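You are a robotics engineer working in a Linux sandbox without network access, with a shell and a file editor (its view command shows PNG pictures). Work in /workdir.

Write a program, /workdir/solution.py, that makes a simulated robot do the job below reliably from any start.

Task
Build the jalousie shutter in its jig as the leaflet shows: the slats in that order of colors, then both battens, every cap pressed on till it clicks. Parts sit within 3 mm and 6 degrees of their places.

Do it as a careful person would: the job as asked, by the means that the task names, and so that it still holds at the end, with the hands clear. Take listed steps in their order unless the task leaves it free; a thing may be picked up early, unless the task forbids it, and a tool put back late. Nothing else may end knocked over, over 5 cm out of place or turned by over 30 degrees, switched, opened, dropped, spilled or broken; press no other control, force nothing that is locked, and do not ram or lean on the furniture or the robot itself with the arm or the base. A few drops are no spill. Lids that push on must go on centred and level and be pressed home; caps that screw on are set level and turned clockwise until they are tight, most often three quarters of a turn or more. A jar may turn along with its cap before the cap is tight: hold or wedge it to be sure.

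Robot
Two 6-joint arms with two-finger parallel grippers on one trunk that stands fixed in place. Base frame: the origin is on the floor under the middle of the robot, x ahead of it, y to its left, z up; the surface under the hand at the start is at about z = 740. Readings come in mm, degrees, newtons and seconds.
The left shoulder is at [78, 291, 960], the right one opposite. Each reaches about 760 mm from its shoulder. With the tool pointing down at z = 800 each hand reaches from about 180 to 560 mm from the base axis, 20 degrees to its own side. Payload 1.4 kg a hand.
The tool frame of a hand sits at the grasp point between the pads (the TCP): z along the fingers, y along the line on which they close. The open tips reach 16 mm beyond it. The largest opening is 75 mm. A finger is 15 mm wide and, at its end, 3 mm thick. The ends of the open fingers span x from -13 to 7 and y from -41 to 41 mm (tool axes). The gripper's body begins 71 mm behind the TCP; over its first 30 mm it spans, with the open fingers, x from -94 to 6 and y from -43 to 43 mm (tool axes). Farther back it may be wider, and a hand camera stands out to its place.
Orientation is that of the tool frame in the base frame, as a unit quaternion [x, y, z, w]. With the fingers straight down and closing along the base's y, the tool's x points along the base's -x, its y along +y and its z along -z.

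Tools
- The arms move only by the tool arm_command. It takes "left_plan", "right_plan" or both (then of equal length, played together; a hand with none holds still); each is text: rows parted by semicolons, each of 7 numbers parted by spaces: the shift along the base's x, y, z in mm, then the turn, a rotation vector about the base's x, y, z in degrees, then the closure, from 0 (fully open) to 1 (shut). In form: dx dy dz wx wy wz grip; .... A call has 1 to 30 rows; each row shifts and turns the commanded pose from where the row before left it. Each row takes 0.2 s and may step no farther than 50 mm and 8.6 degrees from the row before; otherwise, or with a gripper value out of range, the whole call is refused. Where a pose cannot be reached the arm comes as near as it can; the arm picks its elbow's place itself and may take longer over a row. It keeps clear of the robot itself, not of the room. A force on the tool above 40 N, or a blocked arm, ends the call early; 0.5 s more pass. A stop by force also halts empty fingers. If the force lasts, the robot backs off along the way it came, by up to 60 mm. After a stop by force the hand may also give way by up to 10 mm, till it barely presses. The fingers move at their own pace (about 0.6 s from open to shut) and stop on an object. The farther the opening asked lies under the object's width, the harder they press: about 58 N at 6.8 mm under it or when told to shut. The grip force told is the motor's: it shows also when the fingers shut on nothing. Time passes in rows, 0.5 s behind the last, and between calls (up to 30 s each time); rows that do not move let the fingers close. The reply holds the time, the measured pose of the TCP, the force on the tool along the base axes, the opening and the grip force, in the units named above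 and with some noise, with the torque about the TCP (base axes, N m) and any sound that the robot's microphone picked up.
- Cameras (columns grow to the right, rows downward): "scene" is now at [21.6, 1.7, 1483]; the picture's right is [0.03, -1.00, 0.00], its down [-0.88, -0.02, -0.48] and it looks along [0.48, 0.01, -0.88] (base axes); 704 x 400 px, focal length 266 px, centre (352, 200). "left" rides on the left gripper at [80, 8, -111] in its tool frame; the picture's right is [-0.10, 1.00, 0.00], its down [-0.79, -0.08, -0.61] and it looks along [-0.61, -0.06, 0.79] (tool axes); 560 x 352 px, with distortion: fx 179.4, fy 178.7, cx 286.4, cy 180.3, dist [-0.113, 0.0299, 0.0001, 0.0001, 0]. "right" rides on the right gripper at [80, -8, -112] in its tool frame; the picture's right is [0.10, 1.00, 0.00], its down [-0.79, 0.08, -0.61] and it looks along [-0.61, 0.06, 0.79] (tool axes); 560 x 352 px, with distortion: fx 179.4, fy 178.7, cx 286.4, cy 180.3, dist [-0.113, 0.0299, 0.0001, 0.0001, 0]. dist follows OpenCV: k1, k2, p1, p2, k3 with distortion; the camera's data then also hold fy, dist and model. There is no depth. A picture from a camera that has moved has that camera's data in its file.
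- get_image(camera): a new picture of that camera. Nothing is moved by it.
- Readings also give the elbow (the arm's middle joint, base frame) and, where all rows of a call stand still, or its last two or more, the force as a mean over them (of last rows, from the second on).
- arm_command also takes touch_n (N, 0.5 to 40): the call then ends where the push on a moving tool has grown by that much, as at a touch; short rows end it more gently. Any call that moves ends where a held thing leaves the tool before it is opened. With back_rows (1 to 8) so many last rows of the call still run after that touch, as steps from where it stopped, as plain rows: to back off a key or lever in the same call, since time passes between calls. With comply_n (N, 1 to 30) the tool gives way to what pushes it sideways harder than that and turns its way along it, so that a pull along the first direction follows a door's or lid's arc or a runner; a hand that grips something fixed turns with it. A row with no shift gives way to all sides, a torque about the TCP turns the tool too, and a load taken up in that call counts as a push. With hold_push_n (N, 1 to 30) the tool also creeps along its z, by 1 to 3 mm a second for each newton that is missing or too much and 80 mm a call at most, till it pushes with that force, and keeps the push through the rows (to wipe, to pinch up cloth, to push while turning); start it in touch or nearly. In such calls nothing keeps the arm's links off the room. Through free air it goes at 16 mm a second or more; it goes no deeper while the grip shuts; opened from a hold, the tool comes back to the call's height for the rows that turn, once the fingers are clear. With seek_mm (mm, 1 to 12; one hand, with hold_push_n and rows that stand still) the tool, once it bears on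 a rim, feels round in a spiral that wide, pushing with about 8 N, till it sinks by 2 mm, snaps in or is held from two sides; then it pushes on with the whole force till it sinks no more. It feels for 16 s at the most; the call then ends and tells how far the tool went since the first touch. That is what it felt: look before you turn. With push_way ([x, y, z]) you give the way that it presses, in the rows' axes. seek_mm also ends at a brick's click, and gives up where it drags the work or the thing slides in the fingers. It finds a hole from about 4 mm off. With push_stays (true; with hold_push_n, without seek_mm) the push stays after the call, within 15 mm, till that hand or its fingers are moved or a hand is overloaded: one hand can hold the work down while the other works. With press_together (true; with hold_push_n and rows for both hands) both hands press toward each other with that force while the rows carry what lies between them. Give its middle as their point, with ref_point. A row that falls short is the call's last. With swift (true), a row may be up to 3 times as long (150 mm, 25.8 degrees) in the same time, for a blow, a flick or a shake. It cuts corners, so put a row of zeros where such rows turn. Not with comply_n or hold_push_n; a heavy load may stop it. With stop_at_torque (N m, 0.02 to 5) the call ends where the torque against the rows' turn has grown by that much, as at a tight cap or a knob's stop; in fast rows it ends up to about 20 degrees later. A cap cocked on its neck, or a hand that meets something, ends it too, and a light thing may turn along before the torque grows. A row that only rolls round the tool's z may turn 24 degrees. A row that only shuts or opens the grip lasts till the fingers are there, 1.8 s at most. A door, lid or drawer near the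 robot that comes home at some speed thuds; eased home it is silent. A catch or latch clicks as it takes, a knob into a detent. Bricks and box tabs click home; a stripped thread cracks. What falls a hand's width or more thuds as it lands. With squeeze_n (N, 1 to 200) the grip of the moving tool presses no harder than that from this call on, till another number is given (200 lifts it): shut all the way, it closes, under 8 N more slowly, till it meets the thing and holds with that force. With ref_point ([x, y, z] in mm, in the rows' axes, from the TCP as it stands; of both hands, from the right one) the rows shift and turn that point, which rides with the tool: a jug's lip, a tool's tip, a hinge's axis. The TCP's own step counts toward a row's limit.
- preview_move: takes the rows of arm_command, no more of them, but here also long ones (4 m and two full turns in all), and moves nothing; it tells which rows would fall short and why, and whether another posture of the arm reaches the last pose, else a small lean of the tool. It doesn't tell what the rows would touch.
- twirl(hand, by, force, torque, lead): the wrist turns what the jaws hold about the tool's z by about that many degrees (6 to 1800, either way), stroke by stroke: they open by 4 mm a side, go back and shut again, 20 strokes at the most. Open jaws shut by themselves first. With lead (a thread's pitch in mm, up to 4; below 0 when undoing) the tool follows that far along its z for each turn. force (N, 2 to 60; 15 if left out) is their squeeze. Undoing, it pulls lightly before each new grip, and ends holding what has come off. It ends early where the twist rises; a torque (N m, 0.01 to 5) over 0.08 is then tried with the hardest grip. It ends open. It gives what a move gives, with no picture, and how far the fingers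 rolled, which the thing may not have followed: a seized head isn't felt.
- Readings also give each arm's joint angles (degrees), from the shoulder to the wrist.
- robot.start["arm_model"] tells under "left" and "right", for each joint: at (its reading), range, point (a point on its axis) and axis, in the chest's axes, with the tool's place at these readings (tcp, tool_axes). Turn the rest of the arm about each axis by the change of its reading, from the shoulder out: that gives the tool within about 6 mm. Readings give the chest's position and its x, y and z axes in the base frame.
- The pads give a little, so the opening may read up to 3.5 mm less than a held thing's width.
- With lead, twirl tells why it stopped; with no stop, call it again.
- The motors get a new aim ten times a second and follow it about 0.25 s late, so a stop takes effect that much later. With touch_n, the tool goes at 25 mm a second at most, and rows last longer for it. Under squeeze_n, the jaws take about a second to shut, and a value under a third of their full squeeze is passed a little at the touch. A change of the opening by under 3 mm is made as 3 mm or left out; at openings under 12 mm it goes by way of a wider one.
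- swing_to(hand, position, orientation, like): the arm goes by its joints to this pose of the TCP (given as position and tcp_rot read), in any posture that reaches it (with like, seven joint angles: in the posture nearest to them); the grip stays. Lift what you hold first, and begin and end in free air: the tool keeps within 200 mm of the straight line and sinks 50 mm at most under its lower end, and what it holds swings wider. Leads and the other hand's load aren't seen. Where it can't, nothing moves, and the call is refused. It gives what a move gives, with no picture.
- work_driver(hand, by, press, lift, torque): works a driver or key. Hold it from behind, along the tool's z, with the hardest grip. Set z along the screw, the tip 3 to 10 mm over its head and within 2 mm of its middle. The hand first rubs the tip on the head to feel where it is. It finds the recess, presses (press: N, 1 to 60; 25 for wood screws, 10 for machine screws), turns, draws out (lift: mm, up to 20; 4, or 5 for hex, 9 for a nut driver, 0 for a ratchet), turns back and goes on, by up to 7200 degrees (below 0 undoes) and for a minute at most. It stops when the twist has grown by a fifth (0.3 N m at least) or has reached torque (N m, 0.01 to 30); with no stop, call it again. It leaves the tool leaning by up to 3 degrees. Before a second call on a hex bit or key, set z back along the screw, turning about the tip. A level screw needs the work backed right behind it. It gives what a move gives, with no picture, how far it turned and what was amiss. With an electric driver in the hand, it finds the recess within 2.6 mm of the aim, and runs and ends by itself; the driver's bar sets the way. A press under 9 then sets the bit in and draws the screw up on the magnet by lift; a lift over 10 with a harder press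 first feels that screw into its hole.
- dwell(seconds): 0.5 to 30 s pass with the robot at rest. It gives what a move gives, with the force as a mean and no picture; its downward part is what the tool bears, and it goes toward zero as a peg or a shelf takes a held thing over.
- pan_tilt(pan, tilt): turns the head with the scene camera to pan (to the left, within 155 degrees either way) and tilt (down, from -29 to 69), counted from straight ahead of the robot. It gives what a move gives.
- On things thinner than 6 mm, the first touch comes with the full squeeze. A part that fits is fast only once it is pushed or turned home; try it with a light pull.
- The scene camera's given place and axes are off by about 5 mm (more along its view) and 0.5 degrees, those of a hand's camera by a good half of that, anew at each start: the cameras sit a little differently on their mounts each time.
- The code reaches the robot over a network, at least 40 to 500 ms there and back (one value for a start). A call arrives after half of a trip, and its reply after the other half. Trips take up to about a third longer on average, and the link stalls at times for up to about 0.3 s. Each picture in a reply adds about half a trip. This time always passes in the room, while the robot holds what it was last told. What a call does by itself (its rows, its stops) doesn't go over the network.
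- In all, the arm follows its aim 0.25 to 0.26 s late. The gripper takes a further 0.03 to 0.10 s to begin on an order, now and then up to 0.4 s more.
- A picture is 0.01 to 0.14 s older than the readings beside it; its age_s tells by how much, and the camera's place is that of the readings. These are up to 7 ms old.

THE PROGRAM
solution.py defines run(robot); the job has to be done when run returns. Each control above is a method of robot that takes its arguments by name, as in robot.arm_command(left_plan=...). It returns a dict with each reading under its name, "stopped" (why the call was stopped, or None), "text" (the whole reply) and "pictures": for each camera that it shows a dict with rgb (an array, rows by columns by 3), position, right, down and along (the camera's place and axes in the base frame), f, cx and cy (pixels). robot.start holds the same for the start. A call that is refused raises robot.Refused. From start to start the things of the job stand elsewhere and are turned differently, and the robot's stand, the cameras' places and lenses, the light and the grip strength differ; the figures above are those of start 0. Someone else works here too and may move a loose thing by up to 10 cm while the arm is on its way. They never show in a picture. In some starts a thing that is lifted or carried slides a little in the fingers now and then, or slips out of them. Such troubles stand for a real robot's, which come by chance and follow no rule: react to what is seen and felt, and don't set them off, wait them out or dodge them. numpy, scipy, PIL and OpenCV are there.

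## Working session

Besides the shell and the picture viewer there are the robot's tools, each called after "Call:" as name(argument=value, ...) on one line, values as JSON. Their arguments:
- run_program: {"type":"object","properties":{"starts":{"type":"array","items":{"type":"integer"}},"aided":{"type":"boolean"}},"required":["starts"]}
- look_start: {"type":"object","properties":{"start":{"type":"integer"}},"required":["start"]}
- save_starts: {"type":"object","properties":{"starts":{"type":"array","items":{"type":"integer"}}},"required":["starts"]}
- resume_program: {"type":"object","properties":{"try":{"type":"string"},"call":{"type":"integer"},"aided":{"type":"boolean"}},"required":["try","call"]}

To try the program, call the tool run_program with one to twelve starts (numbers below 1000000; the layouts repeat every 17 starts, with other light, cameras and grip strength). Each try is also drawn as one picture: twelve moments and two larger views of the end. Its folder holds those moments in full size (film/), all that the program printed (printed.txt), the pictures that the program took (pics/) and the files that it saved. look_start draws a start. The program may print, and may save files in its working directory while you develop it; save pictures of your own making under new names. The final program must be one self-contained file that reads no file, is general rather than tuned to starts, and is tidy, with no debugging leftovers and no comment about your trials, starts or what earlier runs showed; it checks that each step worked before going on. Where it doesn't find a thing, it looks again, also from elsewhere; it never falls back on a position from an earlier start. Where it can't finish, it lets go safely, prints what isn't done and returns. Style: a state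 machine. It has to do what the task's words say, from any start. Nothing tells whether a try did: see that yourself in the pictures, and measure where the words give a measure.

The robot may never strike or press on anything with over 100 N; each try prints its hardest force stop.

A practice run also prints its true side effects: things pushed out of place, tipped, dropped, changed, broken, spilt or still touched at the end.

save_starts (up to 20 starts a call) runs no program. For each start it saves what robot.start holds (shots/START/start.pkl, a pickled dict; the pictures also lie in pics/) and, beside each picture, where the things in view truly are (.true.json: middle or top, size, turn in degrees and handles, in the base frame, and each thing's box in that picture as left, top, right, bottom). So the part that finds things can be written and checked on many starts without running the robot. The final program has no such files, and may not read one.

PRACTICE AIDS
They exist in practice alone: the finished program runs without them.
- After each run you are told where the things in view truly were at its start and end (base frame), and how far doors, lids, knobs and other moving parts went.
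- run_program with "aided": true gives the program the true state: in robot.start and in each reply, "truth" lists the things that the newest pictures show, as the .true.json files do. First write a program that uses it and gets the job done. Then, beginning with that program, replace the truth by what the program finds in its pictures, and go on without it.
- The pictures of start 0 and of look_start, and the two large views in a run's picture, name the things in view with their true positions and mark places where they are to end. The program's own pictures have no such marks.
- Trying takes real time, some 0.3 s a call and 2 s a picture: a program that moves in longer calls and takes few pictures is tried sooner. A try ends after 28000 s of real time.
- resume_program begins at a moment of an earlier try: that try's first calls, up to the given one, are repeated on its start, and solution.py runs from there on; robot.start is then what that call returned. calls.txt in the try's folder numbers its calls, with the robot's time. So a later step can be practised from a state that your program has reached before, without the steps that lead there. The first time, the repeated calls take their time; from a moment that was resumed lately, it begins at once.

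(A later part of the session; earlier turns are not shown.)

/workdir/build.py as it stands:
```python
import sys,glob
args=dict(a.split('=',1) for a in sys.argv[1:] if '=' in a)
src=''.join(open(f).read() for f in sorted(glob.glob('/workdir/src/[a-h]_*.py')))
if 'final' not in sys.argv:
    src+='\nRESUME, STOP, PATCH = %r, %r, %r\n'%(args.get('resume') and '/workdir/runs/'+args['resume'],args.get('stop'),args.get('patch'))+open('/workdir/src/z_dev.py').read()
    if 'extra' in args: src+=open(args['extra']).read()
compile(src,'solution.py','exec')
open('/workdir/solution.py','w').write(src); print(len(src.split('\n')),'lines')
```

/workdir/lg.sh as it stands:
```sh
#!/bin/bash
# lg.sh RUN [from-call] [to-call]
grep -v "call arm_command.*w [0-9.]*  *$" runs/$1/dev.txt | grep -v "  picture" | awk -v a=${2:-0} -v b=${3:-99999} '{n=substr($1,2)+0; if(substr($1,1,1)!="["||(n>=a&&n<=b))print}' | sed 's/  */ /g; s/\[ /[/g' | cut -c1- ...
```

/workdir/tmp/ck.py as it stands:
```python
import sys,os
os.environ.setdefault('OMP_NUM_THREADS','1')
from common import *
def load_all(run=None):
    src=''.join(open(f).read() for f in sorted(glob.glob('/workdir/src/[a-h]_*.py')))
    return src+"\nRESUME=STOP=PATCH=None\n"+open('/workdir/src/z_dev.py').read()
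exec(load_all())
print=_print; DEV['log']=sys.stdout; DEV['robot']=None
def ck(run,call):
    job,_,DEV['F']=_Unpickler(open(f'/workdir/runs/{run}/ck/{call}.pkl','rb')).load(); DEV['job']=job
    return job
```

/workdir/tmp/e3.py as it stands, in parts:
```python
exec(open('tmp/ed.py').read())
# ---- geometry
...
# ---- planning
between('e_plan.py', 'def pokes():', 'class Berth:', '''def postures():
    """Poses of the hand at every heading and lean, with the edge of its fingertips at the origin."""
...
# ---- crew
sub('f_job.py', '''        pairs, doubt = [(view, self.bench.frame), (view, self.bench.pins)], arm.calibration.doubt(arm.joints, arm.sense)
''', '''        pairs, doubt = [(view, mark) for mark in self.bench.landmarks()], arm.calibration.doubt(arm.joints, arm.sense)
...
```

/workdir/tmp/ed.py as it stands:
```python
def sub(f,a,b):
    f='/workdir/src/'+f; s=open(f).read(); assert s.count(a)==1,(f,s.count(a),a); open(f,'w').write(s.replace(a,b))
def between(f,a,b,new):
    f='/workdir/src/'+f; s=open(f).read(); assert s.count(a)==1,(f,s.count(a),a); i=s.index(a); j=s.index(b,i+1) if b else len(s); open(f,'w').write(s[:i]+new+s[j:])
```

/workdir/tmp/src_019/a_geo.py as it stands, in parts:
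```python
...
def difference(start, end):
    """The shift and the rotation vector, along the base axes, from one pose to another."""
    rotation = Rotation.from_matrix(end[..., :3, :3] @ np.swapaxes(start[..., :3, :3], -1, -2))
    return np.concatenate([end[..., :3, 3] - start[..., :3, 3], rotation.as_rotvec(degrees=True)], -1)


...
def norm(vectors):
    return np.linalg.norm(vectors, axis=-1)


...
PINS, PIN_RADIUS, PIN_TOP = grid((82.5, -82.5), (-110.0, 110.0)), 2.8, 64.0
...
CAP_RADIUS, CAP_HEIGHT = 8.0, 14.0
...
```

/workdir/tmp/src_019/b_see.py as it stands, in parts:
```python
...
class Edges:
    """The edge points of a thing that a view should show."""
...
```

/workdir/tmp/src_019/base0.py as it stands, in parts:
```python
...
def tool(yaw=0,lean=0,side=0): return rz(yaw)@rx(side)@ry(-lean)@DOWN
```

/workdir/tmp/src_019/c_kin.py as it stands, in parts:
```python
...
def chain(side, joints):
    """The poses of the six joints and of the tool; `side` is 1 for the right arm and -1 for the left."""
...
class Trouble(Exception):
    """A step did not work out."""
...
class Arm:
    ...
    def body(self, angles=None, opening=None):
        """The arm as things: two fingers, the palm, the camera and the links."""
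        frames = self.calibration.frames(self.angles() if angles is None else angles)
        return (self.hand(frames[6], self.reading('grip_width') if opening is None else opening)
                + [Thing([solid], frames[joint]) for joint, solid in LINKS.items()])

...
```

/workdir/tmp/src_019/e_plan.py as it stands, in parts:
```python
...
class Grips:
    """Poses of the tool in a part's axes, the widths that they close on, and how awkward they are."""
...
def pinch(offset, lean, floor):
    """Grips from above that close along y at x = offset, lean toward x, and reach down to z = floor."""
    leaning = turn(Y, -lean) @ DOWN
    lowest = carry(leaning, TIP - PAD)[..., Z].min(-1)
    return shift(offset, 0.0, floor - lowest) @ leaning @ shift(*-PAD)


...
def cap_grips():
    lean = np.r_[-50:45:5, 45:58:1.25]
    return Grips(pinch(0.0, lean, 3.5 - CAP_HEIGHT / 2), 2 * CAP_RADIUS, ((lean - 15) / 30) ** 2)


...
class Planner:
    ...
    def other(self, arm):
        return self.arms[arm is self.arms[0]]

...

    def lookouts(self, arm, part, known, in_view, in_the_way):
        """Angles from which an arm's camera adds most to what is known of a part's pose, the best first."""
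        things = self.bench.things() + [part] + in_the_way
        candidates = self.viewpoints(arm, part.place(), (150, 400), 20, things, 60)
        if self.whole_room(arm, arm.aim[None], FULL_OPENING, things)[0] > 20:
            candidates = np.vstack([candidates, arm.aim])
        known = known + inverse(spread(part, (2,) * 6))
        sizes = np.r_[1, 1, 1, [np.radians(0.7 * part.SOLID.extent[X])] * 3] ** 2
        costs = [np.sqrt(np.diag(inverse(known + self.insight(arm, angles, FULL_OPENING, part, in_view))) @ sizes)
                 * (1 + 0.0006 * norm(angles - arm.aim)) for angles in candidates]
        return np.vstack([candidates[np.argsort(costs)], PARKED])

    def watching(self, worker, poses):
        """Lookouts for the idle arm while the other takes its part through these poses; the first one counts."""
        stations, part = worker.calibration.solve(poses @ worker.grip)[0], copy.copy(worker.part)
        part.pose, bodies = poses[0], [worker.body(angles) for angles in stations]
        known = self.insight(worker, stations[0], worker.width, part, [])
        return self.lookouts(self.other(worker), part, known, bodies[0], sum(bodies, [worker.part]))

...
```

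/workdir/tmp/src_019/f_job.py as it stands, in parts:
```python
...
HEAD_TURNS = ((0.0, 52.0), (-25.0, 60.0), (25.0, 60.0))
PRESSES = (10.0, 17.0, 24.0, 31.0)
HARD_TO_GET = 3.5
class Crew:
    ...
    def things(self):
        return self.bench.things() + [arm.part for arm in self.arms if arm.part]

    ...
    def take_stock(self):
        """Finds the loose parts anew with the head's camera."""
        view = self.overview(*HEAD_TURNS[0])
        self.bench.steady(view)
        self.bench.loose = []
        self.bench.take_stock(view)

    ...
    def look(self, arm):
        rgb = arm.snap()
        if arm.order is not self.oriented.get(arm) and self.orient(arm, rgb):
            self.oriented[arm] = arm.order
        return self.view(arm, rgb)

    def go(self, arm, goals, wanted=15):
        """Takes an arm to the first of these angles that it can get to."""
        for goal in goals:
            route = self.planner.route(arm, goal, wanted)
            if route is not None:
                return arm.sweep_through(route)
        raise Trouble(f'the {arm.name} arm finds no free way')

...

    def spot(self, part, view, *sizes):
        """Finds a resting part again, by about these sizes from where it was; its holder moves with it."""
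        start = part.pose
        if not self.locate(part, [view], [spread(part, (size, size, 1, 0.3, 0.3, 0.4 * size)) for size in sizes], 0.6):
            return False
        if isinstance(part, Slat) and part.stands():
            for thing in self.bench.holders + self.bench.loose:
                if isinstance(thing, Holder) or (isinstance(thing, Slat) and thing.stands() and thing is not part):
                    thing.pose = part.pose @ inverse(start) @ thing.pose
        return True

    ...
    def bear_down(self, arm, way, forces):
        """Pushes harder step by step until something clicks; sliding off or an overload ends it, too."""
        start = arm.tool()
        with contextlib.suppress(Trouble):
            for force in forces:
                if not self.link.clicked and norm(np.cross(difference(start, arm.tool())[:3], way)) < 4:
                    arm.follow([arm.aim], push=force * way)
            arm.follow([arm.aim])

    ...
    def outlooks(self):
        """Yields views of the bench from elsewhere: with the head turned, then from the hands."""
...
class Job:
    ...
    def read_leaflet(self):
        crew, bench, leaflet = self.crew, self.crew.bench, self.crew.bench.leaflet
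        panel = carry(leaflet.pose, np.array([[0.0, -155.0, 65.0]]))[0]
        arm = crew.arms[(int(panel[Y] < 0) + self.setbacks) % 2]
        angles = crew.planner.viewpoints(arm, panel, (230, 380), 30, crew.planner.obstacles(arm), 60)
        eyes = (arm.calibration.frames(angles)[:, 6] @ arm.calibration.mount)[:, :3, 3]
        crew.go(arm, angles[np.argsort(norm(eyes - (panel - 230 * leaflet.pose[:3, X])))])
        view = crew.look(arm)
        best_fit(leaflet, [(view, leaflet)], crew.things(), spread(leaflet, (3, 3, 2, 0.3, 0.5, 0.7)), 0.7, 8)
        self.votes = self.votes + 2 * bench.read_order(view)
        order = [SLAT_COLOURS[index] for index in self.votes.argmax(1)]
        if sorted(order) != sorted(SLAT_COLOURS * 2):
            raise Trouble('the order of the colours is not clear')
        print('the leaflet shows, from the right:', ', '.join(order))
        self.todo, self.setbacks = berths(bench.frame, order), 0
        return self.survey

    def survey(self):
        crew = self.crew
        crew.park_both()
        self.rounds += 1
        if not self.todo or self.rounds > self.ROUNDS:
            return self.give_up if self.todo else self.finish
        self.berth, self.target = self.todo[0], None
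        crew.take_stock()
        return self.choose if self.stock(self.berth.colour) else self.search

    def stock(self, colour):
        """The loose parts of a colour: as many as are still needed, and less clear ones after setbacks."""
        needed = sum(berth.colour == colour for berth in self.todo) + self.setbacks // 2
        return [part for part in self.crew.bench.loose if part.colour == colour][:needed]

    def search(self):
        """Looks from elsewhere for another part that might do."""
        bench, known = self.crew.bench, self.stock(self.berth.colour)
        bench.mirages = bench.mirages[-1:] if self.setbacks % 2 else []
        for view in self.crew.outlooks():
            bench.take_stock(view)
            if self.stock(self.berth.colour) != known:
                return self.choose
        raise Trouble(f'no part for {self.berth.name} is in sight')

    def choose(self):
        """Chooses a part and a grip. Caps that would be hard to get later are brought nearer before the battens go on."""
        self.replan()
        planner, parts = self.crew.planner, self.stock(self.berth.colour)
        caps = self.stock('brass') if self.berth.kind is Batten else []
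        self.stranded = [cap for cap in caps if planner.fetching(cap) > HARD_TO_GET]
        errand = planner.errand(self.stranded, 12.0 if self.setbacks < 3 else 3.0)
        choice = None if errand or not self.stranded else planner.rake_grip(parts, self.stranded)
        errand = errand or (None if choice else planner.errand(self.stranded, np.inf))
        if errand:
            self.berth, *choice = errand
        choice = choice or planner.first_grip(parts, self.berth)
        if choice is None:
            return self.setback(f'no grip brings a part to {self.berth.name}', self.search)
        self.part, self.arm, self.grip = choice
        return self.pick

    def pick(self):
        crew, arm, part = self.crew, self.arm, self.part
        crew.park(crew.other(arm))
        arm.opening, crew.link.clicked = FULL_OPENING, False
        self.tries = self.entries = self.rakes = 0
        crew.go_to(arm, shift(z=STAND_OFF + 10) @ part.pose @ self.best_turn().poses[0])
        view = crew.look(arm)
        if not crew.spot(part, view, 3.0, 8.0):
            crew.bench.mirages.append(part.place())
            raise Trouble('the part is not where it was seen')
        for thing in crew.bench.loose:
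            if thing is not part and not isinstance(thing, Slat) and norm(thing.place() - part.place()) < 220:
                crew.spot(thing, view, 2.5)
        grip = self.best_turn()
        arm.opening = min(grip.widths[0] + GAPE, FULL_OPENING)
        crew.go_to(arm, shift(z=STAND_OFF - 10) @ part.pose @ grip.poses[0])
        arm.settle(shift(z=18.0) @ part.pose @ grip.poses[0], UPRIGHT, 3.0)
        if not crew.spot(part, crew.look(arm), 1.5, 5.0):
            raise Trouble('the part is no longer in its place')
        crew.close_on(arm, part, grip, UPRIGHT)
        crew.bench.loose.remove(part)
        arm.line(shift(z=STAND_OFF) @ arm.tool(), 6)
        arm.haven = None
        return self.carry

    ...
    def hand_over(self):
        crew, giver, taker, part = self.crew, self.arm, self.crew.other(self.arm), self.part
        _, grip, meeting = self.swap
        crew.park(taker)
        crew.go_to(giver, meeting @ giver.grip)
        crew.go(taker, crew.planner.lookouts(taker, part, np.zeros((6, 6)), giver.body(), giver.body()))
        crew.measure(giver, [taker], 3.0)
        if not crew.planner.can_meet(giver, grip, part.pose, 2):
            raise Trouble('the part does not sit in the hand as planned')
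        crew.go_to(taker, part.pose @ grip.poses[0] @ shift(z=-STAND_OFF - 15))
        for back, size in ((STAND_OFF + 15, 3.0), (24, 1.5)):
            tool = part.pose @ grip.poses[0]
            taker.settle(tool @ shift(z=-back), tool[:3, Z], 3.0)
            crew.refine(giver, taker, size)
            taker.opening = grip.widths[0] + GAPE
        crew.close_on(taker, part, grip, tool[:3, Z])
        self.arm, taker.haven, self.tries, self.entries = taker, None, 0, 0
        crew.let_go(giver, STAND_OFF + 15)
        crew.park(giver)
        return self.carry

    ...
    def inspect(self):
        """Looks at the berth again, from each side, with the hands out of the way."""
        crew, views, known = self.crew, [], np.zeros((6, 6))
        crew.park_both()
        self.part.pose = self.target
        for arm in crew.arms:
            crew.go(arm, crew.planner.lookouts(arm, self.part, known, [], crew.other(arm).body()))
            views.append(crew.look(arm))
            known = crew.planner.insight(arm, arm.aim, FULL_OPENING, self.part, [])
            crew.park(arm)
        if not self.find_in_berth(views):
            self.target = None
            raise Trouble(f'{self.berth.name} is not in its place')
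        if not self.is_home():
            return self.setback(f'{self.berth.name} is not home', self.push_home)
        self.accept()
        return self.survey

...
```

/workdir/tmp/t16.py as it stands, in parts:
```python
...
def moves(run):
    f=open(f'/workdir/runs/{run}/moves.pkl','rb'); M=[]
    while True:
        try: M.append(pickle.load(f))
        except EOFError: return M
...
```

```bash
cd /workdir; grep -n "does not click" runs/019_start3/dev.txt runs/019_start7/dev.txt; cat > tmp/t48.py <<'E'
import sys,pickle,re
exec(open('ck.py').read())
for run in sys.argv[1:]:
    M=[]
    with open(f'/workdir/runs/{run}/moves.pkl','rb') as f:
        while True:
            try: M.append(pickle.load(f))
            except EOFError: break
    snaps=[int(l[1:].split()[0]) for l in open(f'/workdir/runs/{run}/dev.txt') if 'snap' in l]
    last=None
    for m in M:
        if m['state']!='press': last=None; continue
        side=1 if m['name']=='right' else -1
        T=chain(side,m['joints'])[6]
        if last is None: last=T; print(run,m['name'],m['joints'].round())
        if m['held']: print('   ',m['call'],difference(last,T).round(1),m['force'],'SNAP' if m['call'] in snaps else '')
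E
cd tmp; python3 t48.py 019_start3 019_start7 019_start4
```

```text
runs/019_start3/dev.txt:1190:[520 1420s/1965s] PRINT press: cap 4 does not click
runs/019_start7/dev.txt:1230:[535 1377s/2006s] PRINT press: cap 4 does not click
019_start3 left [24. 68. 50. 10. 89.  1.]
    392 [0. 0. 0. 0. 0. 0.] [ 0.1 -0.6  3.7] 
    393 [-1.2  0.6 -3.3  0.2  0.5  0. ] [-2.6  0.3 12.4] 
    394 [-3.7 -0.  -6.7  0.2  0.8  0.2] [-3.5  1.  16.2] 
    395 [ -5.8   1.8 -11.7   0.4   1.4   0.1] [-0.7  0.3 19.2] SNAP
    396 [-0.4 -1.  -1.  -0.1  0.3  0. ] [-17.3   7.3   4.2] 
019_start3 left [ 6. 61. 56. 23. 91.  1.]
    443 [0. 0. 0. 0. 0. 0.] [ 4.8 -0.7  5.3] 
    444 [-1.1 -0.  -2.7  0.   0.3  0. ] [-3.4 -1.7 10.6] 
    445 [-2.4  0.3 -5.5 -0.1  0.8 -0. ] [-8.4  0.4 15.8] SNAP
    446 [-0.1 -0.  -0.8 -0.1  0.4 -0. ] [-15.5   1.5   2.1] 
019_start3 right [ 40.  42.  97.  -7. 108.  18.]
    473 [0. 0. 0. 0. 0. 0.] [-0.8 -1.4  6.2] 
    474 [-0.9 -0.6 -2.4 -0.4  0.1 -0. ] [-7.5 -5.6 12.3] 
    475 [-1.9 -2.5 -5.6 -0.7  0.4 -0.2] [-4.7 -2.9 17.2] SNAP
    476 [ 0.7 -0.8 -0.9 -0.5 -0.  -0.4] [-9.3 -8.4  4.4] 
019_start3 right [50. 70. 51. -1. 90.  0.]
    501 [0. 0. 0. 0. 0. 0.] [-11.2 -14.4   7.1] 
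019_start3 right [ 48.  67.  67. -27.  82.  -3.]
    516 [0. 0. 0. 0. 0. 0.] [ -9.4 -10.5   6. ] 
    517 [-2.   0.1 -5.4 -0.1  0.1  0.5] [-0.1 -0.9  9.5] 
    518 [-2.7 -0.5 -9.7 -0.5  0.5  0.6] [-5.1 -6.6 15.8] 
    519 [ -3.7  -3.1 -14.8  -0.8   0.7   0.5] [-2.8 -2.6 18.4] 
    520 [-1.6 -0.1 -0.2  0.4 -0.2  0.4] [-9.6 -9.3  2.9] 
019_start3 right [ 51.  67.  67. -25.  91.  -3.]
    536 [0. 0. 0. 0. 0. 0.] [ -8.8 -11.3   6.3] 
    537 [ 0.4 -0.2 -4.4 -0.1  0.1 -0. ] [-5.6 -7.7 12.5] 
    538 [-0.3 -1.5 -8.9 -0.4  0.3 -0. ] [ -8.  -10.1  18.5] 
    539 [ -1.6  -1.9 -12.3  -0.9   0.8  -0.2] [-7.7 -8.7 22.7] SNAP
    540 [ 1.2 -0.7 -1.3  0.3  0.3 -0.4] [ -7.9 -10.2   3.8] 
019_start7 right [11. 63. 51. 25. 88. -9.]
    435 [0. 0. 0. 0. 0. 0.] [-7.3 -2.1  5.1] 
    436 [-1.  -1.1 -3.4 -0.1  0.3 -0.2] [ 4.3  0.5 13.8] 
    437 [-2.2 -0.7 -5.8 -0.1  0.4 -0. ] [-6.9 -1.5 16.9] 
    438 [ -4.6  -2.7 -10.4  -0.2   1.4  -0. ] [-3.9 -0.7 21.9] SNAP
    439 [-0.2  0.1 -1.  -0.2  0.1  0.1] [-9.9 -2.3  1.5] 
019_start7 right [ 29.  72.  43.   6.  87. -11.]
    464 [0. 0. 0. 0. 0. 0.] [-15.5  -9.4   4.5] 
    465 [-1.2  0.4 -4.7  0.3 -0.  -0.2] [ 5.2  1.  10.4] SNAP
    466 [-0.1  0.9 -0.4  0.5 -0.6 -0.5] [11.   4.8  0.6] 
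019_start7 right [16. 37. 94. 23. 91. -7.]
    491 [0. 0. 0. 0. 0. 0.] [-1.2 -1.9  7.7] SNAP
    492 [0. 0. 0. 0. 0. 0.] [-1.4 -1.4  8.4] 
019_start7 right [ 33.  43.  98. -14.  72. -22.]
    520 [0. 0. 0. 0. 0. 0.] [-6.  -6.2 10.9] 
019_start7 right [ 34.  43.  98. -14.  73. -23.]
    531 [0. 0. 0. 0. 0. 0.] [-5.3 -4.9  8.5] 
    532 [-1.3 -0.8 -3.1  0.   0.  -0.1] [-3.2 -3.3 14.8] 
    533 [-2.8 -1.5 -6.1 -0.2  0.4 -0.1] [-9.3 -7.4 19.7] 
    534 [-4.4 -2.7 -9.2 -0.2  0.9 -0. ] [-5.2 -4.2 23.4] 
    535 [ 0.1  0.2 -0.8  0.6 -0.4  0.3] [-10.4  -9.8   8.6] 
019_start7 right [ 35.  46. 116. -57.  80. -14.]
    557 [0. 0. 0. 0. 0. 0.] [-12.9 -10.1  10.6] 
019_start7 left [31. 49. 73. 33. 95. 14.]
    586 [0. 0. 0. 0. 0. 0.] [ 1.3 -0.1 12.8] 
019_start7 left [31. 49. 73. 32. 95.  8.]
    605 [0. 0. 0. 0. 0. 0.] [ 0.  -1.1  3.4] 
    606 [-0.1  0.5 -2.1 -0.  -0.2 -0.1] [ 3.7 -2.2 11.9] 
    607 [-1.1  0.3 -3.5  0.  -0.3 -0.2] [ 2.4 -1.6 15.8] 
    608 [-2.1  1.1 -5.9  0.4  0.6 -0.3] [ 1.2 -0.4 21.1] SNAP
    609 [-0.1 -0.9 -1.6  0.1 -0.  -0.2] [-8.9  6.5  1.2] 
019_start4 left [24. 69. 48. 11. 89.  1.]
    505 [0. 0. 0. 0. 0. 0.] [0.7 0.3 2.4] 
    506 [-0.9  0.6 -3.7  0.2  0.2 -0.1] [-5.   2.7 11.4] 
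    507 [-2.5  0.8 -7.4  0.5  0.9 -0.1] [-0.3  0.1 17.9] 
    508 [ -5.    2.5 -12.7   0.7   1.6   0. ] [ 0.  -0.6 20.6] SNAP
    509 [ 0.  -0.6 -1.3 -0.   0.  -0. ] [-16.8   7.4   0.9] 
019_start4 left [ 6. 60. 57. 21. 90.  2.]
    532 [0. 0. 0. 0. 0. 0.] [ 1.5 -1.1 12.4] 
019_start4 left [ 7. 61. 56. 22. 94.  7.]
    556 [0. 0. 0. 0. 0. 0.] [ 3.5 -0.6  6.5] 
    557 [-1.2  0.9 -2.9  0.1  0.6 -0.2] [-1.6  0.  12.9] 
    558 [-2.4  0.9 -5.9  0.2  1.  -0.2] [-0.8 -1.2 19.2] SNAP
    559 [-0.1  1.3 -0.7  0.   0.1 -0.1] [-15.    1.2   3.2] 
019_start4 right [ 35.  54.  65.  33.  84. -10.]
    593 [0. 0. 0. 0. 0. 0.] [-0.8 -1.1  3. ] 
    594 [-1.2 -0.2 -3.3 -0.3  0.  -0.1] [-7.1 -6.8 11.7] 
    595 [-1.2 -0.9 -5.3 -0.4  0.2  0.1] [-5.4 -4.7 15.1] SNAP
    596 [-0.1  0.2 -1.8 -0.1 -0.2  0.1] [-4.3 -5.1  3.5] 
019_start4 left [ 7. 35. 98. 21. 87. -3.]
    659 [0. 0. 0. 0. 0. 0.] [-8.   1.2  4.9] 
    660 [-1.1 -0.2 -1.8  0.1 -0.  -0.1] [ 0.5 -0.3 15.1] 
    661 [-1.7  1.  -3.3  0.   0.4  0. ] [ 0.4 -0.6 18.1] SNAP
    662 [-0.4 -0.8 -0.9  0.1 -0.  -0.1] [0.  0.8 4.8] 
```

```bash
cd /workdir; cat > tmp/e1.py <<'E'
exec(open('tmp/ed.py').read())
sub('f_job.py',"PRESSES = (10.0, 17.0, 24.0, 31.0)","PRESSES = (10.0, 17.0, 24.0, 30.0, 36.0)")
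sub('f_job.py',"norm(np.cross(difference(start, arm.tool())[:3], way)) < 4:","norm(np.cross(difference(start, arm.tool())[:3], way)) < force / 3:")
sub('f_job.py','''    def spot(self, part, view, *sizes):''','''    def in_sight(self, part, view):
        return len(Edges(view, part, self.things()).points) >= 12

    def spot(self, part, view, *sizes):''')
sub('f_job.py','''        view = crew.look(arm)
        if not crew.spot(part, view, 3.0, 8.0):
''','''        view = crew.look(arm)
        if not crew.in_sight(part, view):
            crew.go(arm, crew.planner.lookouts(arm, part, [], crew.other(arm).body()))
            view = crew.look(arm)
        if not crew.spot(part, view, 3.0, 8.0):
''')
sub('f_job.py','''        if not crew.spot(part, crew.look(arm), 1.5, 5.0):
''','''        view = crew.look(arm)
        if crew.in_sight(part, view) and not crew.spot(part, view, 1.5, 5.0):
''')
sub('e_plan.py',"def lookouts(self, arm, part, known, in_view, in_the_way):","def lookouts(self, arm, part, in_view, in_the_way, known=0.0):")
sub('e_plan.py',"self.lookouts(self.other(worker), part, known, bodies[0], sum(bodies, [worker.part]))","self.lookouts(self.other(worker), part, bodies[0], sum(bodies, [worker.part]), known)")
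sub('f_job.py',"lookouts(taker, part, np.zeros((6, 6)), giver.body(), giver.body())","lookouts(taker, part, giver.body(), giver.body())")
sub('f_job.py',"crew, views, known = self.crew, [], np.zeros((6, 6))","crew, views, known = self.crew, [], 0.0")
sub('f_job.py',"lookouts(arm, self.part, known, [], crew.other(arm).body())","lookouts(arm, self.part, [], crew.other(arm).body(), known)")
sub('e_plan.py','''    lean = np.r_[-50:45:5, 45:58:1.25]
    return Grips(pinch(0.0, lean, 3.5 - CAP_HEIGHT / 2), 2 * CAP_RADIUS, ((lean - 15) / 30) ** 2)
''','''    """Low down on its wall; for a long reach also a little higher."""
    lean, far = np.r_[-50:45:5, 45:58:1.25], np.r_[50:61:1.25]
    return (Grips(pinch(0.0, lean, 3.5 - CAP_HEIGHT / 2), 2 * CAP_RADIUS, ((lean - 15) / 30) ** 2)
            + Grips(pinch(0.0, far, 6.0 - CAP_HEIGHT / 2), 2 * CAP_RADIUS, ((far - 15) / 30) ** 2 + 2.5))
''')
E
python3 tmp/e1.py; ./lg.sh 019_start6 270 330 | grep -v " Frame n" | cut -c1-190 | head -70
```

```text
[271 779s/1084s] settled left [-0.22 0.28 -0.49 0.02 -0.07 -0.1 ] q [41. 60. 63. 25. 139. 12.]
[271 779s/1084s] STATE insert slat 6 left
[272 782s/1088s] line end left [-0.54 0.35 -0.54 0.33 0.01 0.09]
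[273 784s/1092s] line end left [-0.23 0.66 0.32 0.11 -0.04 -0.02]
[275 784s/1097s] f151 Slat n=78 share=0.92 merit=0.76 [(24, 29), (54, 56)] moved [0.21 -0.01 -0.03 -0.06 0.11 0.06] sd [0.45 0.25 0.33 0.48 0.26 0.27]
[275 784s/1099s] f152 Slat n=77 share=0.91 merit=0.75 [(24, 29), (53, 56)] moved [0.24 0.01 -0.06 -0.1 0.12 0.08] sd [0.47 0.26 0.34 0.51 0.27 0.28]
[275 784s/1104s] f153 Slat n=77 share=0.91 merit=0.75 [(24, 29), (53, 56)] moved [0.24 0.01 -0.06 -0.11 0.12 0.08] sd [0.47 0.26 0.34 0.51 0.27 0.28]
[275 784s/1104s] locate True [0.4 69.2 55.9] truth err [0.4 0.2 -0.1] in berth axes [0.36 0.37 36.36 -0.04 0.03 0.07]
[276 796s/1124s] line end left [0.13 -0.3 1.21 -0.07 -0.03 0.07]
[278 800s/1128s] line end left [-1.21 -0.55 -0.12 -0.03 0.36 -0.15]
[278 800s/1128s] STATE check slat 6 left
[280 800s/1132s] f155 Slat n=33 share=0.89 merit=0.84 [(17, 18), (16, 19)] moved [0. 0.66 -1.03 0.19 -0.59 0.01] sd [1. 0.42 0.72 0.87 0.53 0.49]
[280 800s/1132s] verdict survey
[280 800s/1132s] STATE survey slat 6 left
[283 815s/1143s] stock gr[61, -234, 4] gr[-10, -295, 5] br[-24, -367, 7] br[-128, -368, 7] br[-145, -81, 7] br[175, -101, 7]
[283 815s/1143s] STATE choose the far batten left
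[283 815s/1144s] chose right [725. -115. 747.] pad [0. 0. 2.] z [0.79 0. -0.61] cost [41.69]
[283 815s/1144s] STATE pick the table right
[285 825s/1153s] f158 Cap n=3 share=1.00 merit=1.00 [(3, 3)] moved [-0.08 0.64 0. 0. 0. -0.01] sd [2.7 1.36 1. 0.3 0.3 1.2 ]
[285 825s/1153s] locate False [175. -101.4 7. ] truth err [0. -0.4 -0. ]
[285 825s/1153s] PRINT pick: the part is not where it was seen
[285 825s/1153s] STATE recover the table right
[285 825s/1153s] STATE survey the table right
[287 832s/1161s] stock gr[62, -234, 4] gr[-10, -295, 5] br[-24, -367, 7] br[-128, -368, 7] br[-145, -81, 7]
[287 832s/1161s] STATE choose the far batten right
[287 832s/1162s] chose right [539. -308. 744.] pad [-20. 0. 2.] z [0.53 0. -0.85] cost [9.51]
[287 832s/1162s] STATE pick the far batten right
[289 840s/1168s] f161 Batten n=74 share=1.00 merit=1.00 [(74, 74)] moved [0.44 0.13 0.05 -0. -0.06 -0.33] sd [2.34 0.15 0.78 0.3 0.24 0.11]
[289 840s/1168s] locate True [-10. -294.7 4.6] truth err [-1. 0.3 0.6]
[289 840s/1168s] f162 Batten n=109 share=1.00 merit=1.00 [(109, 109)] moved [1.37 -0.02 0.19 -0. 0.03 -0.15] sd [0.68 0.44 0.74 0.3 0.17 0.12]
[289 840s/1168s] locate True [63.7 -233.7 4.7] truth err [-0.3 0.3 0.7]
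[289 840s/1168s] f163 Cap n=26 share=1.00 merit=1.00 [(26, 26)] moved [1.44 -0.84 0.31 -0.01 0. 0.01] sd [1.12 0.6 0.88 0.3 0.3 1. ]
[289 840s/1168s] locate True [-22.8 -368.1 7.3] truth err [0.2 -0.1 0.3]
[289 840s/1168s] f164 Cap n=0 share=0.00 merit=0.33 [] moved [0. 0. 0. 0. 0. 0.] sd [2.5 2.5 1. 0.3 0.3 1. ]
[289 840s/1168s] locate False [-127.9 -368.3 7. ] truth err [-0.9 0.7 0. ]
[291 846s/1171s] settled right [-1.28 -0.3 -1. 0.06 -0.02 -0.05] q [-2. 38. 108. 4. 89. -3.]
[292 846s/1172s] f166 Batten n=73 share=0.97 merit=0.94 [(73, 75)] moved [-0.09 -0.3 -0.1 -0. 0.02 0.07] sd [1.44 0.18 0.63 0.3 0.18 0.11]
[292 846s/1172s] locate True [-10.1 -295. 4.4] truth err [-1.1 0. 0.4]
[293 849s/1174s] settled right [-0.02 -0.24 1.14 0.08 -0.06 0.04] q [-2. 40. 108. 1. 88. -3.]
[295 854s/1179s] line end right [-0.24 -0.31 1.62 -0.04 -0.01 -0.25]
[295 854s/1179s] STATE carry the far batten right
[295 854s/1180s] STATE hand_over the far batten right
[298 866s/1194s] f168 Batten n=106 share=0.99 merit=0.96 [(106, 107)] moved [0.82 1.85 -1.65 -0.24 0.13 -0.09] sd [0.24 1.02 1.02 0.18 0.85 0.24]
[298 866s/1194s] locate True [-125.9 8.7 239.2] truth err [0.1 -0.3 0.2]
[300 873s/1201s] settled left [-0.68 -0.47 -1.13 0.3 0.26 0.02] q [24. -4. 108. 37. 57. -74.]
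[301 873s/1203s] f170 Batten n=106 share=0.91 merit=0.71 [(106, 116)] moved [0.11 0.7 0.71 0.16 -0.14 0.26] sd [0.32 1.15 0.94 0.17 0.79 0.24]
[301 873s/1203s] locate True [-125.8 9.4 239.9] truth err [0.2 0.4 -0.1]
[302 877s/1207s] settled left [-0.25 0.15 0.35 -0.34 -0.03 0.08] q [26. -1. 109. 30. 58. -71.]
[303 877s/1208s] f172 Batten n=118 share=0.97 merit=0.94 [(117, 122)] moved [-0.15 -0.01 0.39 -0.06 -0.06 -0.03] sd [0.27 0.68 0.62 0.14 0.36 0.15]
[303 877s/1208s] locate True [-125.9 9.4 240.3] truth err [0.1 0.4 0.3]
[304 880s/1211s] settled left [-0.09 0.51 0.1 -0.1 -0.05 -0.11] q [28. 2. 110. 26. 60. -69.]
[307 887s/1218s] line end right [-0.1 0.57 3.07 -0.01 -0.51 -0.22]
[308 894s/1225s] STATE carry the far batten left
[308 894s/1225s] STATE present the far batten left
[312 906s/1243s] f175 Batten n=172 share=0.70 merit=0.52 [(62, 116), (110, 131)] moved [0.02 -0.17 0.65 -0.05 -0.24 -0.02] sd [0.12 0.41 0.09 0.04 0.27 0.04]
[312 906s/1245s] f176 Batten n=173 share=0.70 merit=0.52 [(62, 116), (110, 131)] moved [0.02 -0.16 0.65 -0.04 -0.26 -0.02] sd [0.12 0.42 0.09 0.04 0.27 0.04]
[312 906s/1248s] f177 Batten n=174 share=0.70 merit=0.52 [(61, 116), (110, 131)] moved [0.01 -0.19 0.65 -0.05 -0.27 -0.02] sd [0.12 0.41 0.09 0.04 0.26 0.04]
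[312 906s/1248s] locate True [84. 1.4 95.4] truth err [0. 0.4 -0.6] in berth axes [1.41 -1.5 43.88 -0.11 -0.42 0.55]
[312 906s/1248s] STATE align the far batten left
[315 921s/1262s] settled left [0.42 -0.31 -0.11 0.19 -0.13 -0.02] q [14. 68. 49. 31. 38. -66.]
[317 921s/1268s] f179 Batten n=161 share=0.68 merit=0.52 [(49, 106), (111, 131)] moved [0.28 0.25 0.3 -0.09 -0.03 0.1 ] sd [0.12 0.36 0.14 0.06 0.27 0.04]
[317 921s/1271s] f180 Batten n=161 share=0.68 merit=0.52 [(50, 106), (111, 131)] moved [0.29 0.3 0.29 -0.08 -0.03 0.11] sd [0.12 0.39 0.14 0.06 0.28 0.04]
[317 921s/1275s] f181 Batten n=162 share=0.68 merit=0.52 [(52, 108), (103, 130)] moved [0.28 0.26 0.31 -0.09 -0.06 0.1 ] sd [0.12 0.41 0.13 0.06 0.29 0.04]
[317 921s/1275s] locate True [83.1 -1. 71.8] truth err [0.1 -0. -0.2] in berth axes [-1.02 -0.57 20.32 -0.24 -0.03 0.13]
[321 939s/1292s] settled left [-0.3 0.06 -0.61 -0.19 0.09 0.02] q [14. 68. 49. 31. 37. -66.]
[323 939s/1296s] f183 Batten n=174 share=0.71 merit=0.54 [(56, 115), (116, 131)] moved [-0.03 0.06 0.04 -0.05 -0.08 -0.01] sd [0.12 0.36 0.11 0.05 0.27 0.04]
[323 939s/1299s] f184 Batten n=175 share=0.71 merit=0.54 [(56, 115), (117, 131)] moved [-0.03 0.07 0.04 -0.05 -0.08 -0.01] sd [0.12 0.39 0.12 0.06 0.28 0.04]
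[323 939s/1302s] f185 Batten n=176 share=0.72 merit=0.54 [(56, 115), (118, 131)] moved [-0.03 0.06 0.04 -0.05 -0.08 -0.01] sd [0.12 0.38 0.11 0.06 0.28 0.04]
[323 939s/1302s] locate True [82.6 -0.3 71.2] truth err [-0.4 -0.3 0.2] in berth axes [-0.27 -0.06 19.69 -0.05 0.17 0.05]
[323 939s/1302s] STATE insert the far batten left
```

```bash
cd /workdir; cat > tmp/e2.py <<'E'
exec(open('tmp/ed.py').read())
sub('f_job.py',"        return self.choose if self.stock(self.berth.colour) else self.search\n",'''        return self.search if self.lacking() else self.choose

    def lacking(self):
        """The colour of a part that is wanted now and not in sight; all caps are looked for before the battens go on."""
        if not self.stock(self.berth.colour):
            return self.berth.colour
        return 'brass' if self.berth.kind is Batten and len(self.stock('brass')) < len(PINS) and self.setbacks < 3 else None
''')
between('f_job.py','        bench, known = self.crew.bench, self.stock(self.berth.colour)\n','    def choose(self):','''        bench, colour = self.crew.bench, self.lacking() or self.berth.colour
        known, bench.mirages = self.stock(colour), bench.mirages[-1:] if self.setbacks % 2 else []
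        for view in self.crew.outlooks():
            bench.take_stock(view)
            if self.stock(colour) != known:
                return self.choose
        raise Trouble(f'a {colour} part is not in sight')

''')
E
python3 tmp/e2.py; python3 build.py resume=019_start6/ck/283.pkl "stop=name=='choose' and DEV['calls']>290 and self.berth.kind is Batten and not any(p.colour=='brass' and p.place()[0]>690 for p in self.crew.bench.loose)"; ls runs/019_start6/ck | sort -n | tr '\n' ' ' | cut -c1-900
```

```text
2356 lines
0.pkl 6.pkl 44.pkl 46.pkl 48.pkl 56.pkl 69.pkl 74.pkl 82.pkl 89.pkl 91.pkl 95.pkl 103.pkl 120.pkl 124.pkl 130.pkl 137.pkl 139.pkl 142.pkl 151.pkl 155.pkl 167.pkl 174.pkl 176.pkl 179.pkl 187.pkl 191.pkl 200.pkl 207.pkl 209.pkl 212.pkl 220.pkl 226.pkl 235.pkl 242.pkl 244.pkl 248.pkl 256.pkl 260.pkl 271.pkl 278.pkl 280.pkl 283.pkl 285.pkl 287.pkl 295.pkl 308.pkl 312.pkl 323.pkl 329.pkl 331.pkl 334.pkl 342.pkl 346.pkl 352.pkl 358.pkl 360.pkl 363.pkl 371.pkl 376.pkl 377.pkl 384.pkl 390.pkl 397.pkl 401.pkl 410.pkl 414.pkl 423.pkl 430.pkl 433.pkl 441.pkl 446.pkl 452.pkl 458.pkl 462.pkl 464.pkl 497.pkl 498.pkl 500.pkl 531.pkl 533.pkl 566.pkl 568.pkl 602.pkl 604.pkl 634.pkl 636.pkl 666.pkl 668.pkl 682.pkl 684.pkl 687.pkl 719.pkl 
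```

Call:
resume_program(try="019_start6", call=283, aided=true)

```text
start 6: the program ran to its end; ended at 870 s after 19 calls; force stops 0; side effects: none; picture: runs/020_start6/film.png
truly, at the start (base frame, mm): blue slat middle [503.0, 231.0, 771.0], turned -79.0 degrees; yellow slat middle [473.0, 388.0, 771.0], turned -79.0 degrees; red slat middle [495.0, 271.0, 771.0], turned -79.0 degrees; yellow slat middle [511.0, 192.0, 771.0], turned -79.0 degrees; blue slat middle [480.0, 349.0, 771.0], turned -79.0 degrees; red slat middle [488.0, 310.0, 771.0], turned -79.0 degrees; green batten middle [609.0, -254.0, 744.0], turned 0.0 degrees; green batten middle [536.0, -315.0, 744.0], turned -1.0 degrees; brass dome cap middle [418.0, -389.0, 747.0], turned 72.0 degrees; brass dome cap middle [401.0, -101.0, 747.0], turned 85.0 degrees; brass dome cap middle [522.0, -388.0, 747.0], turned 58.0 degrees; shutter frame middle [545.0, -20.0, 773.0], turned -90.0 degrees; slat holder middle [492.0, 290.0, 751.0], turned -79.0 degrees
truly, at the end (base frame, mm): blue slat middle [545.0, -73.0, 765.0], turned 90.0 degrees; yellow slat middle [545.0, 35.0, 765.0], turned -90.0 degrees; red slat middle [545.0, -109.0, 765.0], turned 90.0 degrees; yellow slat middle [545.0, -37.0, 765.0], turned -90.0 degrees; blue slat middle [545.0, 71.0, 765.0], turned -90.0 degrees; red slat middle [546.0, -1.0, 765.0], turned -90.0 degrees; green batten middle [609.0, -254.0, 744.0], turned 0.0 degrees; green batten middle [536.0, -315.0, 744.0], turned -1.0 degrees; brass dome cap middle [418.0, -389.0, 747.0], turned 72.0 degrees; brass dome cap middle [401.0, -101.0, 747.0], turned 85.0 degrees; brass dome cap middle [351.0, 163.0, 747.0], turned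 -4.0 degrees; brass dome cap middle [522.0, -388.0, 747.0], turned 58.0 degrees; slat holder middle [492.0, 290.0, 751.0], turned -79.0 degrees
real 858 s, robot 869 s, calls 302
```

```bash
cd /workdir; ./lg.sh 020_start6 | grep -v " Frame n" | sed 's/ sd .*//' | cut -c1-170 | head -40; python3 build.py; rm -rf tmp/src_021; cp -r src tmp/src_021
```

```text
[283 0s/805s] STATE pick the table right
[287 827s/818s] f159 Cap n=26 share=1.00 merit=1.00 [(26, 26)] moved [-0.27 0.01 -0.07 -0. -0. 0. ]
[287 827s/818s] locate True [174.7 -101.4 6.9] truth err [-0.3 -0.4 -0.1]
[287 827s/818s] f160 Batten n=19 share=1.00 merit=1.00 [(19, 19)] moved [0.67 0.81 0.17 -0. -0.05 -0.01]
[287 827s/818s] locate True [61.9 -232.8 4.7] truth err [-2.1 1.2 0.7]
[289 834s/822s] settled right [0.48 -0.41 1.65 0.03 -0.38 0.25] q [12. 78. 38. 13. 79. -10.]
[291 838s/825s] settled right [0.71 0.87 0.42 0.04 -0.18 -0.13] q [13. 81. 37. 12. 79. -10.]
[293 842s/830s] line end right [0.12 -0.64 1.77 -0.03 0.33 -0.1 ]
[293 842s/830s] STATE carry the table right
[293 842s/830s] STATE set_down the table right
[296 854s/844s] settled right [-0.02 -1.13 -1.14 -0.07 -0.07 -0.14] q [61. 49. 103. -19. 108. 13.]
[297 856s/847s] line end right [1.08 3.24 3.78 0.54 -0.3 0.4 ]
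[299 860s/850s] line end right [1.25 1. 2.93 0.29 -0.08 -0.07]
[299 860s/850s] STATE survey the table right
[302 869s/858s] stock gr[61, -234, 4] gr[-10, -295, 5] br[-25, -367, 7] br[-128, -368, 7] br[-145, -81, 7] br[-195, 181, 7]
[302 869s/858s] STATE choose the far batten right
2356 lines
```

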